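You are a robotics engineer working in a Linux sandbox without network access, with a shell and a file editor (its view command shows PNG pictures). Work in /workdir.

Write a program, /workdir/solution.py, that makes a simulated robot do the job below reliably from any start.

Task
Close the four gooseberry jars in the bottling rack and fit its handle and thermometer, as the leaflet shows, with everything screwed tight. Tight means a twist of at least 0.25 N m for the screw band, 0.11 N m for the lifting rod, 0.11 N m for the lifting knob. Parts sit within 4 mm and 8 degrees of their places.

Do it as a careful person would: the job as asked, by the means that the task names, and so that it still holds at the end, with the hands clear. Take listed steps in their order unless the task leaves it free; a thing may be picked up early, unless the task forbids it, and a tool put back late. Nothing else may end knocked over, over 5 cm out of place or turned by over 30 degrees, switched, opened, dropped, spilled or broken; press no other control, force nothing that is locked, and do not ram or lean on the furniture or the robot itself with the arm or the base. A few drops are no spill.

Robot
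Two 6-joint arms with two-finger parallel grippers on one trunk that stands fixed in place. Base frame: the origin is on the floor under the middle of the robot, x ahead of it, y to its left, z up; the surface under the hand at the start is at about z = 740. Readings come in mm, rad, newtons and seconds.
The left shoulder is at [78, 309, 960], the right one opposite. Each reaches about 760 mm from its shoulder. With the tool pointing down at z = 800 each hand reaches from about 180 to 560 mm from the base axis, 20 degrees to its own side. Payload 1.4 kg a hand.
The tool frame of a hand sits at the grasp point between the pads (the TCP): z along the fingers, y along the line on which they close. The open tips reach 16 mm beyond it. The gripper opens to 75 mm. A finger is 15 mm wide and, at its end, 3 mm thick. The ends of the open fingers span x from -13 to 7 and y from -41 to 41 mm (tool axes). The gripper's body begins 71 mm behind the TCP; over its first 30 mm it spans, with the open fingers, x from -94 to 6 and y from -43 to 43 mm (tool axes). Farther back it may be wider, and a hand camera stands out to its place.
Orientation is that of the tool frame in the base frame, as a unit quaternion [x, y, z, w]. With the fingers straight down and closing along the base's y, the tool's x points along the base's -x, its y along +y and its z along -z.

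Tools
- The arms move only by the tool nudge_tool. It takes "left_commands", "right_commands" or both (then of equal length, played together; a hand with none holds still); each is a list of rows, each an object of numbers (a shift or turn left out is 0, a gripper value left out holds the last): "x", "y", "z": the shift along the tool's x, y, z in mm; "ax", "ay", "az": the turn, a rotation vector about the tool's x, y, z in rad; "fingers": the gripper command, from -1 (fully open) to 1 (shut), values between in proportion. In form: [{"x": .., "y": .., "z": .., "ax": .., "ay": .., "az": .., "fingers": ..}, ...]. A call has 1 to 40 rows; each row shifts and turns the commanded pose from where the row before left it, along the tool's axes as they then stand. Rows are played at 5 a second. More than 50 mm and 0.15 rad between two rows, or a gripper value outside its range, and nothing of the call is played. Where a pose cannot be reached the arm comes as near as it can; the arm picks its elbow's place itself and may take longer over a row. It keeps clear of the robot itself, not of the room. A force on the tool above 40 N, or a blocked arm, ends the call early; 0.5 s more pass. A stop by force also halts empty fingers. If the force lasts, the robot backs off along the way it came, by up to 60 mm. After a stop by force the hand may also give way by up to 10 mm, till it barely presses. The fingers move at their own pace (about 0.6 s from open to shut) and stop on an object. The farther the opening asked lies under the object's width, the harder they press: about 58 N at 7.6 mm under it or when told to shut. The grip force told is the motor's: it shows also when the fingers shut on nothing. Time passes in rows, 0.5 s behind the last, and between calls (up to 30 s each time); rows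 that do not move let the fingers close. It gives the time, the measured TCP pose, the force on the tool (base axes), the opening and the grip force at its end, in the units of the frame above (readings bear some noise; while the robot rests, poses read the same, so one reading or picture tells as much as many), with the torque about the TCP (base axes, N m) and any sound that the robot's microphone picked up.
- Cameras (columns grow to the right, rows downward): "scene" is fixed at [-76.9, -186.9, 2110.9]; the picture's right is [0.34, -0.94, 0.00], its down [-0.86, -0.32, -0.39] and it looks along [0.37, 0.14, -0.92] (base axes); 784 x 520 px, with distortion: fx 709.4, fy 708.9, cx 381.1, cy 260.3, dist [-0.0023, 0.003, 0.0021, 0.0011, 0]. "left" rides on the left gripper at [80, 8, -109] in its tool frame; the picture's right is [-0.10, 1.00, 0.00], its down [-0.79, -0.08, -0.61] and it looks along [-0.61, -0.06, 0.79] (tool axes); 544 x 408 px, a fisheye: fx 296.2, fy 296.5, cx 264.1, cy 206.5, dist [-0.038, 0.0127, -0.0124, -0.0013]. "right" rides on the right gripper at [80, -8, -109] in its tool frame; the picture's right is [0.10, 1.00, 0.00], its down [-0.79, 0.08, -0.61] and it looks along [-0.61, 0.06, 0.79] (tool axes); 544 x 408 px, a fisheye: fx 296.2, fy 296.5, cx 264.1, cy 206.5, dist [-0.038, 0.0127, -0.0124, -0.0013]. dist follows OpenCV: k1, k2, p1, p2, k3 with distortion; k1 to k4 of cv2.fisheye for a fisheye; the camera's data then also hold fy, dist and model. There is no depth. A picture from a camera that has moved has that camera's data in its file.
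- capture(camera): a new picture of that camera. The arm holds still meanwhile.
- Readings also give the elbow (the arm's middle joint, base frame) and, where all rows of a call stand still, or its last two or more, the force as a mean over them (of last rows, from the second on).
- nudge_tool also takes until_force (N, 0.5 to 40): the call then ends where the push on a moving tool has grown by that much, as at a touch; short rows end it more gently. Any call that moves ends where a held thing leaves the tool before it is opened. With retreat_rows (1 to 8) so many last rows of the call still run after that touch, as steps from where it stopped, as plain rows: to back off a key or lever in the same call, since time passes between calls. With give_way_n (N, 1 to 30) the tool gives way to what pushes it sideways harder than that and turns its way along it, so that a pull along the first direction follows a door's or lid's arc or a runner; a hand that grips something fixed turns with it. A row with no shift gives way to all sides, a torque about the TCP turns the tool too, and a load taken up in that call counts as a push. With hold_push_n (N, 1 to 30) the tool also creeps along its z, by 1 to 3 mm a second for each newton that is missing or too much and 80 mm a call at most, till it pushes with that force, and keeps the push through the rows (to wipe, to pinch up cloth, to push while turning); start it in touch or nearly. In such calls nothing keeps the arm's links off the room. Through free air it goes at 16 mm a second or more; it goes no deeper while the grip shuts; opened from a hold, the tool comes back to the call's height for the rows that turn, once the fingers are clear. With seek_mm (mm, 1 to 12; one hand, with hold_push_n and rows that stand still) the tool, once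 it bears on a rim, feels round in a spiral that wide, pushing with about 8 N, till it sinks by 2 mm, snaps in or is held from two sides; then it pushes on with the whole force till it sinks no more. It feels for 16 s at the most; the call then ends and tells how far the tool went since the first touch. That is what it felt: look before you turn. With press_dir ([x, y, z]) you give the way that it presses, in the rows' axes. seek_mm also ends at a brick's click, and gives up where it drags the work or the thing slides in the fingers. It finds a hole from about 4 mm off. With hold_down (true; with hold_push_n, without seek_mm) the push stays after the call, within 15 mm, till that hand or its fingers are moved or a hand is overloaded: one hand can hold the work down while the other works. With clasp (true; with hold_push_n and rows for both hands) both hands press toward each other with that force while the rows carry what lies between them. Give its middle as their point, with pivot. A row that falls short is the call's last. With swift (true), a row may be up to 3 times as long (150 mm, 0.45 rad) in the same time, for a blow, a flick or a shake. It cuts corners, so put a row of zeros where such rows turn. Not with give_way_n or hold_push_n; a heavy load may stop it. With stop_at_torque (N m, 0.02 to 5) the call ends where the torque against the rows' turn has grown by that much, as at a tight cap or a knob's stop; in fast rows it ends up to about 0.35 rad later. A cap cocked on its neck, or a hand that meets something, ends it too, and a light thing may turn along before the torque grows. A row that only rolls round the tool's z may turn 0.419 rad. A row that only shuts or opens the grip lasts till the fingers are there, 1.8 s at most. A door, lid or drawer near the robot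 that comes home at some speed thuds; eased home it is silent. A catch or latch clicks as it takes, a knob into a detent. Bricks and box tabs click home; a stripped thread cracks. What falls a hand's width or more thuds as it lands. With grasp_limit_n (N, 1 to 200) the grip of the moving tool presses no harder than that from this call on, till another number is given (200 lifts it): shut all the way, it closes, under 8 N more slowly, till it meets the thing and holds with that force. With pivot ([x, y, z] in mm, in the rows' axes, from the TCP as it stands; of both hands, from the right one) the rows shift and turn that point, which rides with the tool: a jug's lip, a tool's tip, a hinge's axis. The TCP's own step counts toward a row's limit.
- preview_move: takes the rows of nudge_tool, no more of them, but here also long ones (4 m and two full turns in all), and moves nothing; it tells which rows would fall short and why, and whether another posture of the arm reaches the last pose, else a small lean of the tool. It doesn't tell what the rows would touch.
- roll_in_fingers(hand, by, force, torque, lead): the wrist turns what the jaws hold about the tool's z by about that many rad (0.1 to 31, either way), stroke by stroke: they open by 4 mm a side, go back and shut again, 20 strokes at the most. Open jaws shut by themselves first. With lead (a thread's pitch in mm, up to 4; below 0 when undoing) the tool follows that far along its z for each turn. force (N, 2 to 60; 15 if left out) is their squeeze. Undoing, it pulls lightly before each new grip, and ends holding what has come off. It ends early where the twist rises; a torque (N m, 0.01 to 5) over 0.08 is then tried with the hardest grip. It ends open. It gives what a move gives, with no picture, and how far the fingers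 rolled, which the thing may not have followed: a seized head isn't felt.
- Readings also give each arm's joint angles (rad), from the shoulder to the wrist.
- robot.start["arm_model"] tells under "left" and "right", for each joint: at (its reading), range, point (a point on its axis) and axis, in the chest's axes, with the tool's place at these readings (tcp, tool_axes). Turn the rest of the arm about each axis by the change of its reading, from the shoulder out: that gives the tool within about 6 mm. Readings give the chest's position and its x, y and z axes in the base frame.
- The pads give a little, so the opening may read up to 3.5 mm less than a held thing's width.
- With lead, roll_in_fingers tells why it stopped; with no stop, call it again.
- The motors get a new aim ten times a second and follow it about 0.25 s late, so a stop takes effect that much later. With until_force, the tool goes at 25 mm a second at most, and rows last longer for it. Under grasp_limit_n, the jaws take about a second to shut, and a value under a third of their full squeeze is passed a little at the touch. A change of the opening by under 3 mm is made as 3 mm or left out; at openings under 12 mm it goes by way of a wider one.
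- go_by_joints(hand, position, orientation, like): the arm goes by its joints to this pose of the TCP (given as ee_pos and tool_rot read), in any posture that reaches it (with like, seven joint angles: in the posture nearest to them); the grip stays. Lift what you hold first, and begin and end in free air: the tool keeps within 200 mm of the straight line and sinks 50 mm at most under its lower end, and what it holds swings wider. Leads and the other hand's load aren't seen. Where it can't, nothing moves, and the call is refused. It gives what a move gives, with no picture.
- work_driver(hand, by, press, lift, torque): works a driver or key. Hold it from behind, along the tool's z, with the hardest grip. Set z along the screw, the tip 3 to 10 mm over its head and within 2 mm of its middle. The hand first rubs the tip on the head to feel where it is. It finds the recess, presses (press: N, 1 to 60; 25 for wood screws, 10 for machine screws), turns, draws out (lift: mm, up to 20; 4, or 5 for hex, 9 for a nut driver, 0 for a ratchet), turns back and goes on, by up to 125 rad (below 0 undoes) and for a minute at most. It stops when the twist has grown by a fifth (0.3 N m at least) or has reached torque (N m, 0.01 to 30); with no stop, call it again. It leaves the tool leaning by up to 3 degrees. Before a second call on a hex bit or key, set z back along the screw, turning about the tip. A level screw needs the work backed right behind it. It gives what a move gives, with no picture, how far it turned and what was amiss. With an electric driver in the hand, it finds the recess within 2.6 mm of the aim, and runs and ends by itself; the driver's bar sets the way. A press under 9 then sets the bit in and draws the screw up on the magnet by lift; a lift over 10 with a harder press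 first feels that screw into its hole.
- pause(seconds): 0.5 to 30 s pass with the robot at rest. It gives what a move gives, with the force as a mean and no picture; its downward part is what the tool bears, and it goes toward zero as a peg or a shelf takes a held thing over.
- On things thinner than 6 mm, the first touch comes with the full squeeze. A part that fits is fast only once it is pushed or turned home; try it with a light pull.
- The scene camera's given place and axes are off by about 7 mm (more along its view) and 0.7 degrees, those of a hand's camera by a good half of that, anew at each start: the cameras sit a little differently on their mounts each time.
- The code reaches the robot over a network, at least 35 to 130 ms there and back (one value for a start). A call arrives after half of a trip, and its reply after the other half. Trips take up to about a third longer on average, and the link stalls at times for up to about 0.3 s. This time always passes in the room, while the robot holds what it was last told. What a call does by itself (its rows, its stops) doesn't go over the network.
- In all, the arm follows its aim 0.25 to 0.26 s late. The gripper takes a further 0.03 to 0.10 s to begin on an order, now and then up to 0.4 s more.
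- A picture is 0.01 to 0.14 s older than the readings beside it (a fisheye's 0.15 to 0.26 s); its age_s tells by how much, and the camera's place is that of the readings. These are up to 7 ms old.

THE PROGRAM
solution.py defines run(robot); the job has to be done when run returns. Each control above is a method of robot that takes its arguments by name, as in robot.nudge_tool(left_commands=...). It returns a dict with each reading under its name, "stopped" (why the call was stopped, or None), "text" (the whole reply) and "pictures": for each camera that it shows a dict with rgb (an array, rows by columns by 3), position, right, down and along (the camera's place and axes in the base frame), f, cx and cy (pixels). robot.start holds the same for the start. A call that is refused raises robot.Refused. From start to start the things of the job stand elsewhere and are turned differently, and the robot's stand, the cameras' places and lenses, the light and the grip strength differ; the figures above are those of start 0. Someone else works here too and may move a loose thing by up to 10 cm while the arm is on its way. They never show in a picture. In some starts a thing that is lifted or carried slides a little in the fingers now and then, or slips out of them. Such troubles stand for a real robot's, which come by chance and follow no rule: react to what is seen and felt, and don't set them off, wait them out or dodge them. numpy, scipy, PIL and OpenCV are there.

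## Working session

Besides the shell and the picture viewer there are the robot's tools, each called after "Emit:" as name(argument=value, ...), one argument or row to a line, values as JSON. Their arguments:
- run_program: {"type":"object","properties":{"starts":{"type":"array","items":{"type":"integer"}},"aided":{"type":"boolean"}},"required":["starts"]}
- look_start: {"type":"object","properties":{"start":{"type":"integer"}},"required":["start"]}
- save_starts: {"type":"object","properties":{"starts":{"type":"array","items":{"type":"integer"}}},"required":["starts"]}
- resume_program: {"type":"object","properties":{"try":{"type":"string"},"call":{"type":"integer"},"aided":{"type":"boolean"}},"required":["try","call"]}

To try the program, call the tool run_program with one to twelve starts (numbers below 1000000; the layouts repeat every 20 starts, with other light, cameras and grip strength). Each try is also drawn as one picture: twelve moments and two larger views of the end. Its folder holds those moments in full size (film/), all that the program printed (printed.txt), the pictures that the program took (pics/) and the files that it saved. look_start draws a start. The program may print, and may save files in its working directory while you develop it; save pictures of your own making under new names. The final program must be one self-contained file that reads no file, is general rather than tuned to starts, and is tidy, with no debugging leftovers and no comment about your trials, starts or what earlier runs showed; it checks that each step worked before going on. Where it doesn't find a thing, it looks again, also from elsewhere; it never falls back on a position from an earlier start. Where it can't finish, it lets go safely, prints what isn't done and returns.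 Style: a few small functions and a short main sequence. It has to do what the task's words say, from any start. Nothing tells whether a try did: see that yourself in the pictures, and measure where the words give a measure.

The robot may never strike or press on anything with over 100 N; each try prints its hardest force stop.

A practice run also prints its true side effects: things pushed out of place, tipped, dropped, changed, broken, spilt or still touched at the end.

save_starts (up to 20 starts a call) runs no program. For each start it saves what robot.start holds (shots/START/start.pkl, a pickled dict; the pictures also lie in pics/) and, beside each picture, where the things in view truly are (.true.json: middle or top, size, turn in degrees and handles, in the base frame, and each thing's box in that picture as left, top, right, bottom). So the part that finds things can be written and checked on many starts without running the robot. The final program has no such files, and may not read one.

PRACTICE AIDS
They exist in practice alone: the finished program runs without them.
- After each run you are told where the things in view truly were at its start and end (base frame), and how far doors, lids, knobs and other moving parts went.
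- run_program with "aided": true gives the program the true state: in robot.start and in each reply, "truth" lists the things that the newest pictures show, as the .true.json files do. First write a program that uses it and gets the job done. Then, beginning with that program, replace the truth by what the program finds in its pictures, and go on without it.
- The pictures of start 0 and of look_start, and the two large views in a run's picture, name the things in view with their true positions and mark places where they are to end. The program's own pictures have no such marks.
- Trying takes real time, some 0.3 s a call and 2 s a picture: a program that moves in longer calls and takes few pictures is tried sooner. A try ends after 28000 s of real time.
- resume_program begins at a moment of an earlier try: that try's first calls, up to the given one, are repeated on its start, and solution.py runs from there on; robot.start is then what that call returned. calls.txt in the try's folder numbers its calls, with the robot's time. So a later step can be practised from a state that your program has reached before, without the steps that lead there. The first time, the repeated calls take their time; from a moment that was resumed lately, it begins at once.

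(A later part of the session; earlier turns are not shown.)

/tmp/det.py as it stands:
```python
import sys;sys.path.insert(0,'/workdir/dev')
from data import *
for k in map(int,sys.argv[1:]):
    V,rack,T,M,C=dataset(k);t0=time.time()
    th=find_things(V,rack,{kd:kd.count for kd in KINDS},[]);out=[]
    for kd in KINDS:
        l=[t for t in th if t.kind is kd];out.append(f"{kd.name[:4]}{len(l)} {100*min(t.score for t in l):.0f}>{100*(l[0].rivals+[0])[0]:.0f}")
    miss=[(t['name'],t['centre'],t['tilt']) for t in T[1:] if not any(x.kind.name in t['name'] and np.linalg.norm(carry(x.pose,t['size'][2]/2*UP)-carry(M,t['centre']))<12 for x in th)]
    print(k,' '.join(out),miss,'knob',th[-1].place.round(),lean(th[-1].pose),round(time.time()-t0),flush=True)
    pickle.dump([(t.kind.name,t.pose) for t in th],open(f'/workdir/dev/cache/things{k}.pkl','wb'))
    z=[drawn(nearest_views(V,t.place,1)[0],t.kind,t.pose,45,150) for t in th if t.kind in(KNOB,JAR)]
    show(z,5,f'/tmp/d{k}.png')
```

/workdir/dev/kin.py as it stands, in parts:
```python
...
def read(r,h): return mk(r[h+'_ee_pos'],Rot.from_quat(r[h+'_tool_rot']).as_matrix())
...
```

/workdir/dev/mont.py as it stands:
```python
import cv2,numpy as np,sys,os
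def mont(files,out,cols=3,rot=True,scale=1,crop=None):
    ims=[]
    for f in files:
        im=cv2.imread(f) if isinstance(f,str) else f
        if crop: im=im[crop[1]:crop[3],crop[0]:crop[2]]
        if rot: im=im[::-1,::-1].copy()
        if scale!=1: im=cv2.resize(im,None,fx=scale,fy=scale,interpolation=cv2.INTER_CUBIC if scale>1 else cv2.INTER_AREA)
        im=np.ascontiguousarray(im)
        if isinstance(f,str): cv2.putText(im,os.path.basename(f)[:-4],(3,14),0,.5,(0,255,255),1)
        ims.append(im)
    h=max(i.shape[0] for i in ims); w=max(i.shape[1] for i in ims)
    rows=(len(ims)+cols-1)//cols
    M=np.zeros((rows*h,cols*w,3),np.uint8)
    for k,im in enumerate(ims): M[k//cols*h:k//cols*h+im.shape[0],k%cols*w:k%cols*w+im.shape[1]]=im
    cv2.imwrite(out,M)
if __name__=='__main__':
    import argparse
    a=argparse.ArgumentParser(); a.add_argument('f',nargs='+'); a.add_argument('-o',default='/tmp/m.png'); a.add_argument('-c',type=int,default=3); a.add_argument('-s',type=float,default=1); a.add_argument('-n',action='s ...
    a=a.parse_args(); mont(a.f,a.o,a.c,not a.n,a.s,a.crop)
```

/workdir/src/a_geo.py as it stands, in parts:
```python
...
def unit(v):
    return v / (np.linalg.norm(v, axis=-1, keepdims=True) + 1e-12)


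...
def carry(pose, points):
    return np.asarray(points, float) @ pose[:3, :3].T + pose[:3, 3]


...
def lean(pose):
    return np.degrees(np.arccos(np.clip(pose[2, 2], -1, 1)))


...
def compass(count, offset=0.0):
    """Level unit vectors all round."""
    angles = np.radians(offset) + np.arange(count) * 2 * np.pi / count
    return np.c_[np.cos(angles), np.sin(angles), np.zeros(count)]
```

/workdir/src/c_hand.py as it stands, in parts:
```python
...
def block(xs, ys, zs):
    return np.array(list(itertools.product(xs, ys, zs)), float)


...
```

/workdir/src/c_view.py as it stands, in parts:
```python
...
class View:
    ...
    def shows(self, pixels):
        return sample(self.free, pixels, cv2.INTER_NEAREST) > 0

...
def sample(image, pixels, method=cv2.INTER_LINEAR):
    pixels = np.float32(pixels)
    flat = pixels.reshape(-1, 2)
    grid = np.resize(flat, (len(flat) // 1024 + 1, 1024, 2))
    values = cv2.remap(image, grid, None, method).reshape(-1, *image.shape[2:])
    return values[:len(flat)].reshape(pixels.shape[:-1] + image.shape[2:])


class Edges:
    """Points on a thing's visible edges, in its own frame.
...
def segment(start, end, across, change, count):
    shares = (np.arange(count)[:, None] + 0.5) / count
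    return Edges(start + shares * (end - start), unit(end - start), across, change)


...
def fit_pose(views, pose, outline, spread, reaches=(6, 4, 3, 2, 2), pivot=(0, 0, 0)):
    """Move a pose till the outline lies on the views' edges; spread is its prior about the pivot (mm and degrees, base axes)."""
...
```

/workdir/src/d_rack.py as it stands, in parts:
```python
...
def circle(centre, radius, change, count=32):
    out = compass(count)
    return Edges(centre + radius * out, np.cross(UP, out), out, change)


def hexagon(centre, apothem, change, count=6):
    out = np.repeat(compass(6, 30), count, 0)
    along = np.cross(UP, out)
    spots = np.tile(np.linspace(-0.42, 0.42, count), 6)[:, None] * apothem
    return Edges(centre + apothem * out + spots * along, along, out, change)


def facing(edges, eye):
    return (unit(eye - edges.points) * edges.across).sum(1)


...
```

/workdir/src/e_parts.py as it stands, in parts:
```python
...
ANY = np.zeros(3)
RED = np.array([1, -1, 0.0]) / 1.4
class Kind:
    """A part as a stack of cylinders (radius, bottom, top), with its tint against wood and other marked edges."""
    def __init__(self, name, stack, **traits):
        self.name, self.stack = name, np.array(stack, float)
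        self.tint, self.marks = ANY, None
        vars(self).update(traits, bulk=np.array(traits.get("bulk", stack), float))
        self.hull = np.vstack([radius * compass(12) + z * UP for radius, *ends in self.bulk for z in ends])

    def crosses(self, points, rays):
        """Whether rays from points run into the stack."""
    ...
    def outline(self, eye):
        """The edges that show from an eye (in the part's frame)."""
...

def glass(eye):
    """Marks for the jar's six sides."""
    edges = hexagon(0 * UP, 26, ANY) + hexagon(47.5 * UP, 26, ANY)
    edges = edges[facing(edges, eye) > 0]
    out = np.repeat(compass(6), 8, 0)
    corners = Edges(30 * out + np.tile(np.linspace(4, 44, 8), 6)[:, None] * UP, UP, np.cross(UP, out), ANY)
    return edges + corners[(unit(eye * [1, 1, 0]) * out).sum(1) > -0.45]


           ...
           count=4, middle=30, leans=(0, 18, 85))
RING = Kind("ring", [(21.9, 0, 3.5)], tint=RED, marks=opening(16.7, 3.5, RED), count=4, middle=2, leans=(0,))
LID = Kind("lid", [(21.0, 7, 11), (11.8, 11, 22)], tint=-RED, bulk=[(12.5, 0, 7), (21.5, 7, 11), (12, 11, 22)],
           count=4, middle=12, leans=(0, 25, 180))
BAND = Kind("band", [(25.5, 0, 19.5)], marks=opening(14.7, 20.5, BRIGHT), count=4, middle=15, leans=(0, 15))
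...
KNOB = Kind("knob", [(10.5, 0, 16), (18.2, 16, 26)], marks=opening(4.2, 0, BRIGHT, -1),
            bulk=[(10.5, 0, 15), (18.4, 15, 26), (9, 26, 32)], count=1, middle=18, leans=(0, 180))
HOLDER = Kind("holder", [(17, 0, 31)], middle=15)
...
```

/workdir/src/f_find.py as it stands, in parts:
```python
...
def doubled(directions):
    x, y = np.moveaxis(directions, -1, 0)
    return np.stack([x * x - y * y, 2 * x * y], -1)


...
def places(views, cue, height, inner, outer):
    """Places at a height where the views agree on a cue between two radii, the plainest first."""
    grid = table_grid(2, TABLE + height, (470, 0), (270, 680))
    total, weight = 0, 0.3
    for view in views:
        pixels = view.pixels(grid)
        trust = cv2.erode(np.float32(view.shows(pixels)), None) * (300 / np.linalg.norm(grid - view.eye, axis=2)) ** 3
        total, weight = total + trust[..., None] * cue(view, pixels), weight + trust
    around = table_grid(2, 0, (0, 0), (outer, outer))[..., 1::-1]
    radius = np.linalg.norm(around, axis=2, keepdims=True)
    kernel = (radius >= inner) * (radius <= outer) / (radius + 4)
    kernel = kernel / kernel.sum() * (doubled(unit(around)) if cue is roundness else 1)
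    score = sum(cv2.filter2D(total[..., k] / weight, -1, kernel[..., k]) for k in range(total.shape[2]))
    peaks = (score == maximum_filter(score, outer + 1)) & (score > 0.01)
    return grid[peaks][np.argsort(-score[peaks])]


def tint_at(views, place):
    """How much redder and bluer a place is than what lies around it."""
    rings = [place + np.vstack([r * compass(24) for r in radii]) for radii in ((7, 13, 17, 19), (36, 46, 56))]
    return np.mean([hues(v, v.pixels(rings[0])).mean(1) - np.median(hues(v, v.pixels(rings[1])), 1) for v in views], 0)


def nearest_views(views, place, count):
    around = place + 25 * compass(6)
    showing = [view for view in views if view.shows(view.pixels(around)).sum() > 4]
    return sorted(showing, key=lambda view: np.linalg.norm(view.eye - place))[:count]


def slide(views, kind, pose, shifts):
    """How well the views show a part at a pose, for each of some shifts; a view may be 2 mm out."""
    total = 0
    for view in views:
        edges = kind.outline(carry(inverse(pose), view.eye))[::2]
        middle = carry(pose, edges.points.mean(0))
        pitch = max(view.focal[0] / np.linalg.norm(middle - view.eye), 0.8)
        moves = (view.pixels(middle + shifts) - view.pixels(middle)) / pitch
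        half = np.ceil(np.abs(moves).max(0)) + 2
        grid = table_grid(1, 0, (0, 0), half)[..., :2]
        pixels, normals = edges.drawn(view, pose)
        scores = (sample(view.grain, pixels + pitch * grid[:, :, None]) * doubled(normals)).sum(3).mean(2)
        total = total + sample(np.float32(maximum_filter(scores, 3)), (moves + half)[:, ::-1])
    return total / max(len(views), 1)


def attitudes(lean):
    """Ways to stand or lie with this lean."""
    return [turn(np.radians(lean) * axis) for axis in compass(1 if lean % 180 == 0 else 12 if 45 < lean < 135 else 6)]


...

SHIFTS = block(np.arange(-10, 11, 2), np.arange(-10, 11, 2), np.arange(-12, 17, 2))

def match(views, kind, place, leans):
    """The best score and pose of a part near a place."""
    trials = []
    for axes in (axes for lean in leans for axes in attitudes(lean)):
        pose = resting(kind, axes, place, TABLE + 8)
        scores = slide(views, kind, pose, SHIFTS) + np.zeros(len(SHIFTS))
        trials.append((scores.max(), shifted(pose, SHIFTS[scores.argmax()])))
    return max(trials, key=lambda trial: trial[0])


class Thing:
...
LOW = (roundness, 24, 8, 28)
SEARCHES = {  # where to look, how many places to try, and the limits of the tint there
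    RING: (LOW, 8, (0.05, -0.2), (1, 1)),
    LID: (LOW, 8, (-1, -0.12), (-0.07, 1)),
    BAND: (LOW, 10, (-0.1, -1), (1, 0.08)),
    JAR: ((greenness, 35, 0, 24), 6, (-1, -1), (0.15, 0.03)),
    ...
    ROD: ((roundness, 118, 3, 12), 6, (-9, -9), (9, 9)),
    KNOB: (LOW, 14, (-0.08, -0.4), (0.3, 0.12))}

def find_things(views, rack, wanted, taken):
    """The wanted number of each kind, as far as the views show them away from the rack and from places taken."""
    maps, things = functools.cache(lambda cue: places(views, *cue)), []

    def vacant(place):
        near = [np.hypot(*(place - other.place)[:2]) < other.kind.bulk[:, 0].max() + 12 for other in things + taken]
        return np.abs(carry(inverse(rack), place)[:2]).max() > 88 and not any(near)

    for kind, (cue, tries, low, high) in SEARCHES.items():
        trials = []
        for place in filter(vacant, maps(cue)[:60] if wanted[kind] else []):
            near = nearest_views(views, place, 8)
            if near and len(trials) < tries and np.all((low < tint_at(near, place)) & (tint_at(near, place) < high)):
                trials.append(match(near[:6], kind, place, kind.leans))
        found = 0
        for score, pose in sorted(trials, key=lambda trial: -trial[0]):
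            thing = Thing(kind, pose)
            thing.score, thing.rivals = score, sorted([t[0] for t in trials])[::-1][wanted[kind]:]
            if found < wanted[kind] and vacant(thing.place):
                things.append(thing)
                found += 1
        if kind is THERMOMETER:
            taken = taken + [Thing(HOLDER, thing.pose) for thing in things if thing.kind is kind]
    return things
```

View /tmp/m.png

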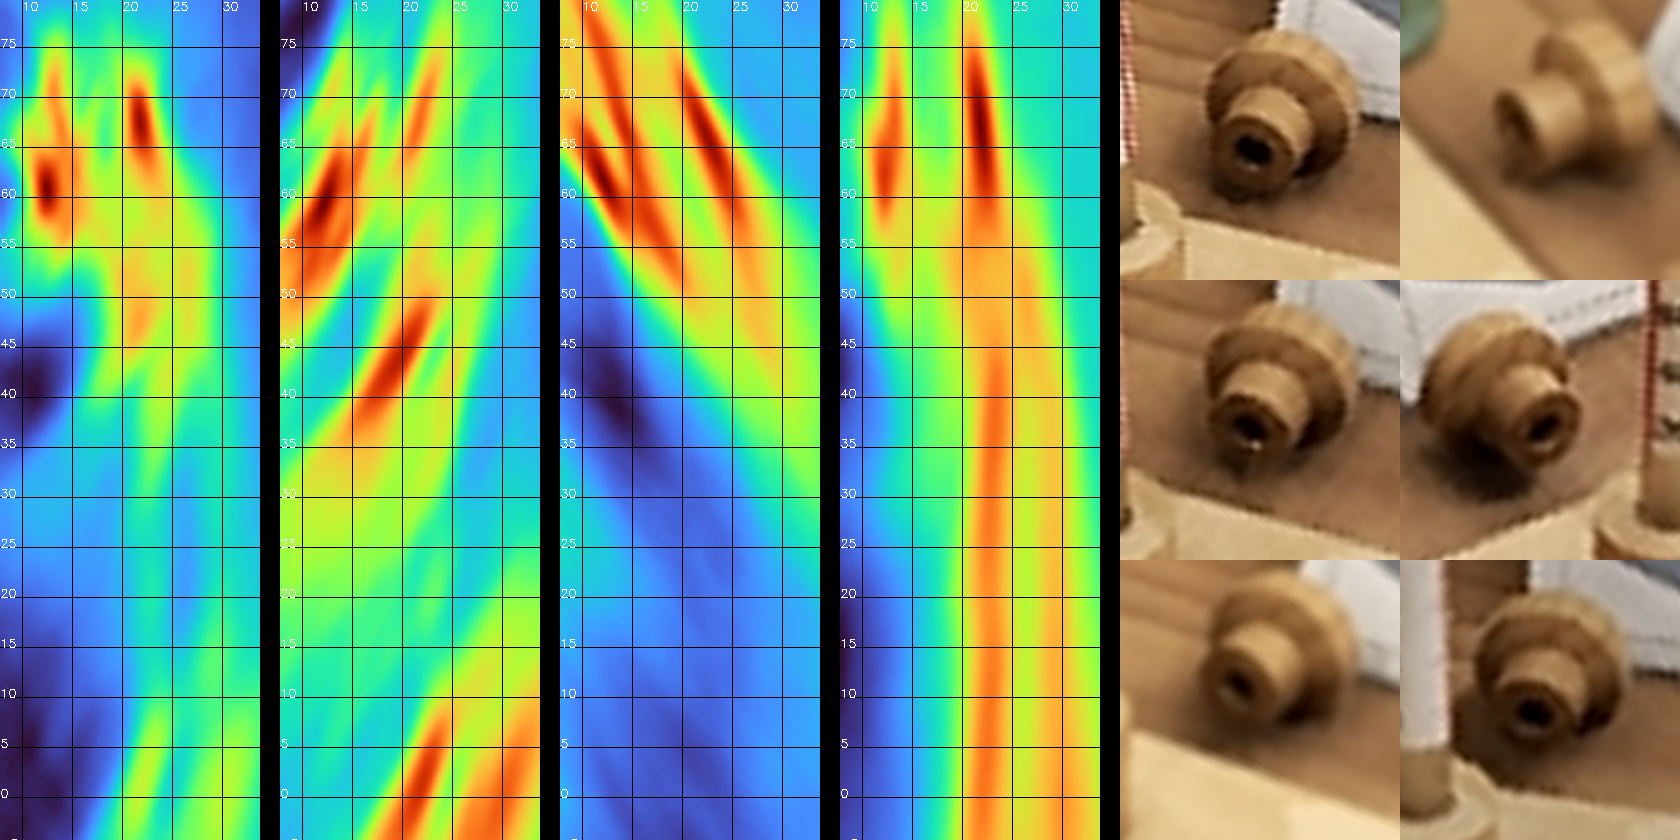

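```bash
cd /workdir && python - <<'E'
s=open('src/e_parts.py').read()
a=s.index('def glass');b=s.index('RING = Kind')
s=s[:a]+'''def flats(eye):
    """Marks for the jar's six sides."""
    edges = hexagon(0 * UP, 26, ANY) + hexagon(48 * UP, 26, ANY)
    edges = edges[facing(edges, eye) > 0]
    out = np.repeat(compass(6), 8, 0)
    corners = Edges(30 * out + np.tile(np.linspace(4, 44, 8), 6)[:, None] * UP, UP, np.cross(UP, out), ANY)
    return edges + corners[(unit(eye * [1, 1, 0]) * out).sum(1) > -0.45]


def neck(eye):
    """Marks for the jar's neck."""
    aside = unit(np.cross(UP, eye))
    sides = [segment(21.7 * out + 55 * UP, 21.7 * out + 68 * UP, out, ANY, 4) for out in (aside, -aside)]
    return sum(sides, circle(68.5 * UP, 21.7, ANY, 44))


JAR = Kind("jar", [(22, 3, 47.5), (12.4, 47.5, 60.5)], tint=-RED, marks=neck, bulk=[(28, 0, 48), (21.7, 48, 73)],
           count=4, middle=30, leans=(0, 17, 84))
'''+s[b:]
s=s.replace("count=1, middle=18, leans=(0, 180)","count=1, middle=18, leans=(0, 180, 75)")
open('src/e_parts.py','w').write(s)
s=open('src/f_find.py').read()
s=s.replace("12 if 45 < lean < 135 else 6","16 if 45 < lean < 135 else 6")
s=s.replace('''    return max(trials, key=lambda trial: trial[0])
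''','''    best = sorted(trials, key=lambda trial: -trial[0])[:3]
    poses = [fit_pose(views, pose, kind.outline, [4, 4, 4, 8, 8, 8], (5, 4, 3, 2), kind.middle * UP).pose for _, pose in best]
    return max(((np.max(slide(views, kind, pose, np.zeros((1, 3)))), pose) for pose in poses), key=lambda trial: trial[0])
''')
s=s.replace("return grid[peaks][np.argsort(-score[peaks])]","return sorted(zip(score[peaks], grid[peaks]), key=lambda peak: -peak[0])[:60]")
s=s.replace('''        for place in filter(vacant, maps(cue)[:60] if wanted[kind] else []):
            near = nearest_views(views, place, 8)
            if near and len(trials) < tries and np.all((low < tint_at(near, place)) & (tint_at(near, place) < high)):
                trials.append(match(near[:6], kind, place, kind.leans))
''','''        for strength, place in maps(cue) if wanted[kind] else []:
            near = nearest_views(views, place, 8) if len(trials) < tries and vacant(place) else []
            if near and np.all((low < tint_at(near, place)) & (tint_at(near, place) < high)):
                score, pose = match(near[:6], kind, place, kind.leans)
                trials.append((score + strength / 2, pose))
''')
s=s.replace("RING: (LOW, 8,","RING: (LOW, 6,").replace("LID: (LOW, 8,","LID: (LOW, 6,").replace("BAND: (LOW, 10,","BAND: (LOW, 7,").replace("KNOB: (LOW, 14,","KNOB: (LOW, 10,")
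open('src/f_find.py','w').write(s)
s=open('/tmp/det.py').read()
s=s.replace("    print(k,' '.join(out),miss,","    err=[]\n    for t in T[1:]:\n        x=min(th,key=lambda x:np.linalg.norm(x.place-carry(M,t['centre'])))\n        if abs(lean(x.pose)-t['tilt'])>5: err.append(f\"{x.kind.name}:{t['tilt']}/{lean(x.pose):.0f}\")\n    print(k,' '.join(out),miss,*err,").replace("lean(th[-1].pose)","round(lean(th[-1].pose))").replace("))<12","))<6")
open('/tmp/det.py','w').write(s)
E
cp /tmp/det.py dev/det.py; python /tmp/det.py 0 2 4 6 8 10 12 14 16 18 >/tmp/o1 & python /tmp/det.py 1 3 5 7 9 11 13 15 19; wait; cat /tmp/o1; python dev/mont.py /tmp/d{2,7,8,9,10,12,15,19}.png -c 2 -n
```

```text
1 ring4 88>55 lid4 61>28 jar4 55>30 band4 80>39 ther1 50>0 rod1 59>27 knob1 56>39 [('glass lid', [360.0, 210.0, 761.0], 0), ('glass lid', [568.0, 129.0, 752.0], 5)] lid:5/172 lid:0/175 lid:0/175 lid:5/176 knob [465. 393. 757.] 4 18
3 ring4 82>57 lid4 51>34 jar4 60>27 band4 84>36 ther1 47>4 rod1 59>34 knob1 48>35 [('glass lid', [485.0, 110.0, 761.0], 0), ('glass lid', [548.0, 244.0, 754.0], 22)] lid:0/179 lid:0/177 lid:0/177 lid:22/162 knob [461. 175. 765.] 9 18
5 ring4 81>58 lid4 58>23 jar4 57>27 band4 81>37 ther1 47>0 rod1 62>21 knob1 54>32 [('glass lid', [512.0, 253.0, 751.0], 0), ('glass lid', [485.0, 110.0, 761.0], 0)] lid:0/177 lid:0/174 lid:0/176 lid:0/179 knob [443. 296. 757.] 4 17
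7 ring4 79>60 lid4 48>32 jar4 54>13 band4 81>37 ther1 46>3 rod1 57>19 knob1 50>33 [('gooseberry jar', [510.0, -36.0, 773.0], 79), ('gooseberry jar', [716.0, -142.0, 776.0], 0)] lid:0/179 jar:79/2 lid:0/177 jar:0/81 lid:0/178 lid:0/176 band:0/5 knob [513. 387. 769.] 3 18
9 ring4 84>42 lid4 36>0 jar4 61>23 band4 83>39 ther1 46>7 rod1 58>18 knob1 60>34 [('glass lid', [485.0, 310.0, 761.0], 0)] lid:0/175 jar:16/3 lid:0/175 lid:0/177 knob [482. 404. 768.] 3 18
11 ring4 78>57 lid4 57>35 jar4 58>15 band4 77>37 ther1 46>3 rod1 53>17 knob1 39>28 [('glass lid', [395.0, 329.0, 751.0], 0), ('glass lid', [532.0, 200.0, 761.0], 0)] lid:0/174 lid:0/173 lid:0/177 lid:0/179 knob [502. 374. 753.] 177 17
13 ring4 77>58 lid4 66>37 jar4 57>28 band4 80>36 ther1 45>9 rod1 54>20 knob1 57>39 [('glass lid', [281.0, 301.0, 752.0], 5), ('glass lid', [410.0, 210.0, 761.0], 0), ('glass lid', [485.0, 210.0, 761.0], 0), ('glass lid', [500.0, 377.0, 751.0], 0)] lid:5/175 lid:0/175 lid:0/178 lid:0/177 knob [422. 428. 760.] 3 17
15 ring4 83>61 lid4 51>25 jar4 62>10 band4 77>34 ther1 44>7 rod1 49>17 knob1 40>28 [] lid:0/175 lid:0/176 lid:0/173 lid:5/178 knob [610. 511. 754.] 12 17
19 ring4 83>35 lid4 61>37 jar4 62>24 band4 86>39 ther1 47>7 rod1 64>31 knob1 60>36 [] lid:0/175 lid:0/174 lid:0/175 lid:0/175 knob [337. 481. 759.] 1 17
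0 ring4 83>56 lid4 62>44 jar4 55>24 band4 81>42 ther1 48>0 rod1 58>25 knob1 59>34 [] lid:5/173 lid:0/174 lid:0/174 lid:5/175 knob [367. 373. 759.] 4 17
2 ring4 79>30 lid4 57>16 jar4 53>32 band4 78>42 ther1 42>5 rod1 56>16 knob1 66>38 [('glass lid', [512.0, 145.0, 761.0], 0), ('glass lid', [535.0, 60.0, 761.0], 0), ('glass lid', [532.0, 222.0, 751.0], 0)] lid:0/176 lid:0/176 lid:0/171 lid:0/179 knob [ 333. -114.  758.] 3 16
4 ring4 72>60 lid4 59>22 jar4 51>23 band4 80>34 ther1 45>14 rod1 44>27 knob1 46>28 [('glass lid', [360.0, 310.0, 761.0], 0), ('glass lid', [435.0, 310.0, 761.0], 0)] lid:0/178 lid:0/176 lid:0/174 lid:0/178 knob [477. 444. 757.] 4 17
6 ring4 83>38 lid4 63>37 jar4 66>25 band4 82>31 ther1 48>6 rod1 42>21 knob1 36>33 [] lid:0/174 lid:0/171 lid:0/173 lid:0/174 knob [685. 110. 779.] 83 18
8 ring4 85>59 lid4 74>42 jar4 56>25 band4 85>43 ther1 53>5 rod1 59>28 knob1 60>33 [] lid:0/177 lid:0/178 lid:0/178 lid:0/177 knob [341. 352. 760.] 2 18
10 ring4 77>59 lid4 48>18 jar4 62>27 band4 80>28 ther1 45>4 rod1 52>21 knob1 42>34 [('glass lid', [410.0, 210.0, 761.0], 0), ('glass lid', [485.0, 210.0, 761.0], 0), ('screw band', [410.0, -333.0, 760.0], 0)] lid:0/178 lid:0/179 lid:0/176 lid:0/178 knob [631. 281. 753.] 66 18
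12 ring4 88>58 lid4 74>0 jar4 57>25 band4 80>38 ther1 47>4 rod1 62>30 knob1 51>36 [('glass lid', [362.0, 204.0, 761.0], 0), ('glass lid', [437.0, 199.0, 761.0], 0), ('glass lid', [438.0, 293.0, 761.0], 0)] lid:0/176 lid:0/175 lid:0/175 jar:17/4 lid:0/175 knob [282. 392. 753.] 179 17
14 ring4 77>31 lid4 43>38 jar4 52>28 band4 66>45 ther1 39>8 rod1 49>18 knob1 68>39 [] lid:36/28 lid:0/175 lid:0/174 lid:0/179 knob [ 376. -110.  759.] 5 17
16 ring4 85>41 lid4 65>35 jar4 60>17 band4 80>51 ther1 43>4 rod1 60>18 knob1 74>30 [('glass lid', [535.0, 60.0, 761.0], 0), ('glass lid', [603.0, 216.0, 751.0], 0), ('screw band', [679.0, -554.0, 750.0], 0)] lid:0/177 lid:0/174 lid:0/175 lid:0/179 knob [ 334. -109.  759.] 6 16
18 ring4 78>55 lid4 60>21 jar4 57>22 band4 76>37 ther1 47>10 rod1 55>22 knob1 59>32 [] lid:0/178 lid:0/174 lid:0/176 lid:0/177 knob [398. 395. 759.] 3 17
```

View /tmp/m.png

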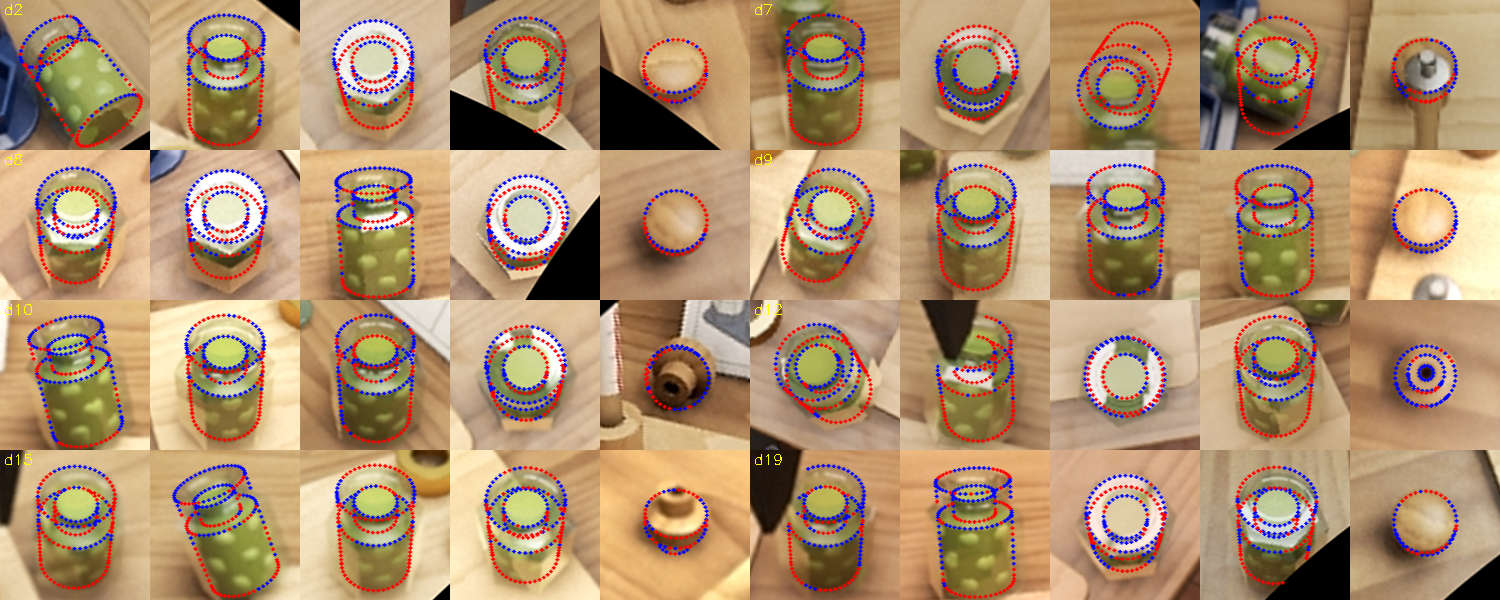

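```bash
cd /workdir && python - <<'E'
s=open('src/f_find.py').read()
s=s.replace("scores = (sample(view.grain, pixels + pitch * grid[:, :, None]) * doubled(normals)).sum(3).mean(2)",
"met = (sample(view.grain, pixels + pitch * grid[:, :, None]) * doubled(normals)).sum(3)\n        scores = (met - 0.12 * view.shows(pixels)).sum(2) / kind.size")
s=s.replace("[::2]\n","[::every]\n").replace("def slide(views, kind, pose, shifts):","def slide(views, kind, pose, shifts=np.zeros((1, 3)), every=1):").replace("scores = (met - 0.12 * view.shows(pixels)).sum(2) / kind.size","scores = (met - 0.12 * view.shows(pixels)).sum(2) * every / kind.size")
s=s.replace("slide(views, kind, pose, SHIFTS)","slide(views, kind, pose, SHIFTS, 2)").replace("slide(views, kind, pose, np.zeros((1, 3)))","slide(views, kind, pose)")
s=s.replace("[:3]\n    poses","[:4]\n    poses").replace("block(np.arange(-10, 11, 2), np.arange(-10, 11, 2)","block(np.arange(-14, 15, 2), np.arange(-14, 15, 2)")
open('src/f_find.py','w').write(s)
s=open('src/e_parts.py').read()
s=s.replace("for z in ends])\n","for z in ends])\n        self.size = len(self.outline(np.array([100, 0, 200])).points)\n")
s=s.replace("leans=(0, 25, 180)","leans=(0, 25)")
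open('src/e_parts.py','w').write(s)
E
python /tmp/det.py 0 2 4 6 8 10 12 14 16 18 >/tmp/o1 & python /tmp/det.py 1 3 5 7 9 11 13 15 19; wait; cat /tmp/o1; python dev/mont.py /tmp/d{2,6,7,9,10,12,15,19}.png -c 2 -n
```

```text
1 ring4 77>44 lid4 40>14 jar4 42>19 band4 70>26 ther1 37>0 rod1 47>15 knob1 48>30 [] knob [465. 393. 757.] 4 20
3 ring4 70>44 lid4 30>19 jar4 48>13 band4 74>24 ther1 35>-7 rod1 46>21 knob1 37>25 [] lid:0/8 lid:22/16 knob [461. 175. 765.] 9 20
5 ring4 69>46 lid4 41>6 jar4 46>14 band4 70>25 ther1 35>0 rod1 49>9 knob1 46>22 [] knob [443. 296. 757.] 4 20
7 ring4 67>49 lid4 34>18 jar4 41>2 band4 72>26 ther1 36>-1 rod1 44>7 knob1 44>23 [('gooseberry jar', [510.0, -36.0, 773.0], 79), ('gooseberry jar', [716.0, -142.0, 776.0], 0)] lid:0/9 jar:79/2 jar:0/80 lid:0/6 band:0/5 knob [513. 387. 769.] 3 20
9 ring4 73>31 lid4 23>0 jar4 50>14 band4 73>27 ther1 34>-6 rod1 47>6 knob1 53>25 [] lid:0/5 knob [482. 404. 768.] 3 19
11 ring4 67>45 lid4 38>22 jar4 47>3 band4 67>26 ther1 34>-6 rod1 42>5 knob1 40>23 [] lid:0/5 knob [502. 374. 753.] 177 19
13 ring4 65>47 lid4 45>24 jar4 46>15 band4 70>25 ther1 33>-2 rod1 40>9 knob1 47>29 [('screw band', [386.0, -421.0, 750.0], 0)] knob [422. 428. 760.] 3 20
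15 ring4 72>50 lid4 32>12 jar4 50>-1 band4 67>23 ther1 32>-3 rod1 36>5 knob1 32>19 [] lid:0/7 lid:0/6 knob [610. 511. 754.] 12 20
19 ring4 71>24 lid4 45>22 jar4 51>14 band4 76>27 ther1 35>-3 rod1 51>19 knob1 53>29 [] knob [337. 481. 759.] 1 21
0 ring4 72>45 lid4 42>30 jar4 43>12 band4 72>30 ther1 35>0 rod1 45>14 knob1 49>25 [] lid:0/5 lid:0/7 knob [367. 373. 759.] 4 20
2 ring4 68>19 lid4 39>3 jar4 42>16 band4 67>30 ther1 30>-0 rod1 43>4 knob1 55>27 [] lid:0/7 knob [ 333. -114.  758.] 3 19
4 ring4 60>48 lid4 42>4 jar4 40>14 band4 70>21 ther1 33>1 rod1 32>16 knob1 36>19 [] lid:0/7 knob [477. 444. 757.] 4 20
6 ring4 72>27 lid4 43>23 jar4 54>14 band4 72>19 ther1 37>-6 rod1 30>7 knob1 29>28 [] lid:0/10 lid:0/9 lid:0/11 knob [585. 597. 754.] 178 20
8 ring4 74>47 lid4 52>28 jar4 45>12 band4 74>32 ther1 40>-9 rod1 47>15 knob1 53>27 [] knob [341. 352. 760.] 2 20
10 ring4 66>46 lid4 33>4 jar4 50>14 band4 70>17 ther1 33>-8 rod1 39>10 knob1 48>23 [('screw band', [410.0, -333.0, 760.0], 0)] knob [637. 280. 754.] 88 19
12 ring4 76>46 lid4 50>0 jar4 46>13 band4 70>26 ther1 35>-8 rod1 50>18 knob1 63>30 [] knob [282. 392. 753.] 179 20
14 ring4 64>19 lid4 30>21 jar4 41>15 band4 55>34 ther1 28>-1 rod1 36>9 knob1 56>29 [] lid:36/28 lid:0/5 knob [ 376. -110.  759.] 5 20
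16 ring4 75>31 lid4 44>19 jar4 49>6 band4 70>39 ther1 33>-6 rod1 46>9 knob1 66>21 [('screw band', [679.0, -554.0, 750.0], 0)] knob [ 334. -109.  762.] 174 19
18 ring4 67>42 lid4 45>9 jar4 46>10 band4 65>25 ther1 35>0 rod1 42>10 knob1 48>22 [] knob [397. 395. 759.] 3 21
```

View /tmp/m.png

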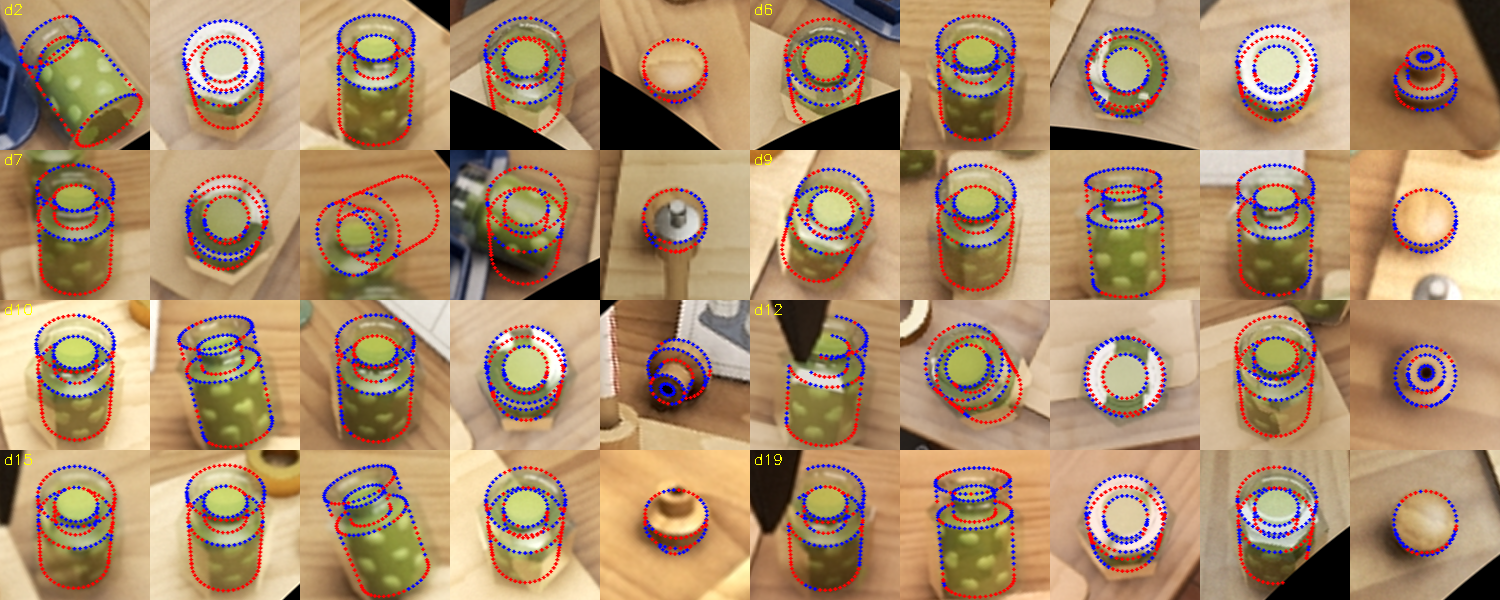

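```bash
cd /workdir; ls; wc -l src/*.py dev/*.py
```

```text
dev
pics
runs
shots
solution.py
src
start0
   93 src/a_geo.py
  236 src/b_arm.py
   68 src/c_hand.py
  164 src/c_view.py
  193 src/d_rack.py
   77 src/e_parts.py
  161 src/f_find.py
   17 dev/caldata.py
   37 dev/cam.py
   41 dev/data.py
   18 dev/datascript.py
   16 dev/det.py
   45 dev/errfit.py
  115 dev/exp.py
   24 dev/fric.py
    4 dev/hand.py
   49 dev/kin.py
   68 dev/lib.py
   20 dev/mont.py
   82 dev/rackfit.py
   25 dev/rig.py
   72 dev/sfm.py
   23 dev/tap.py
 1648 total
```

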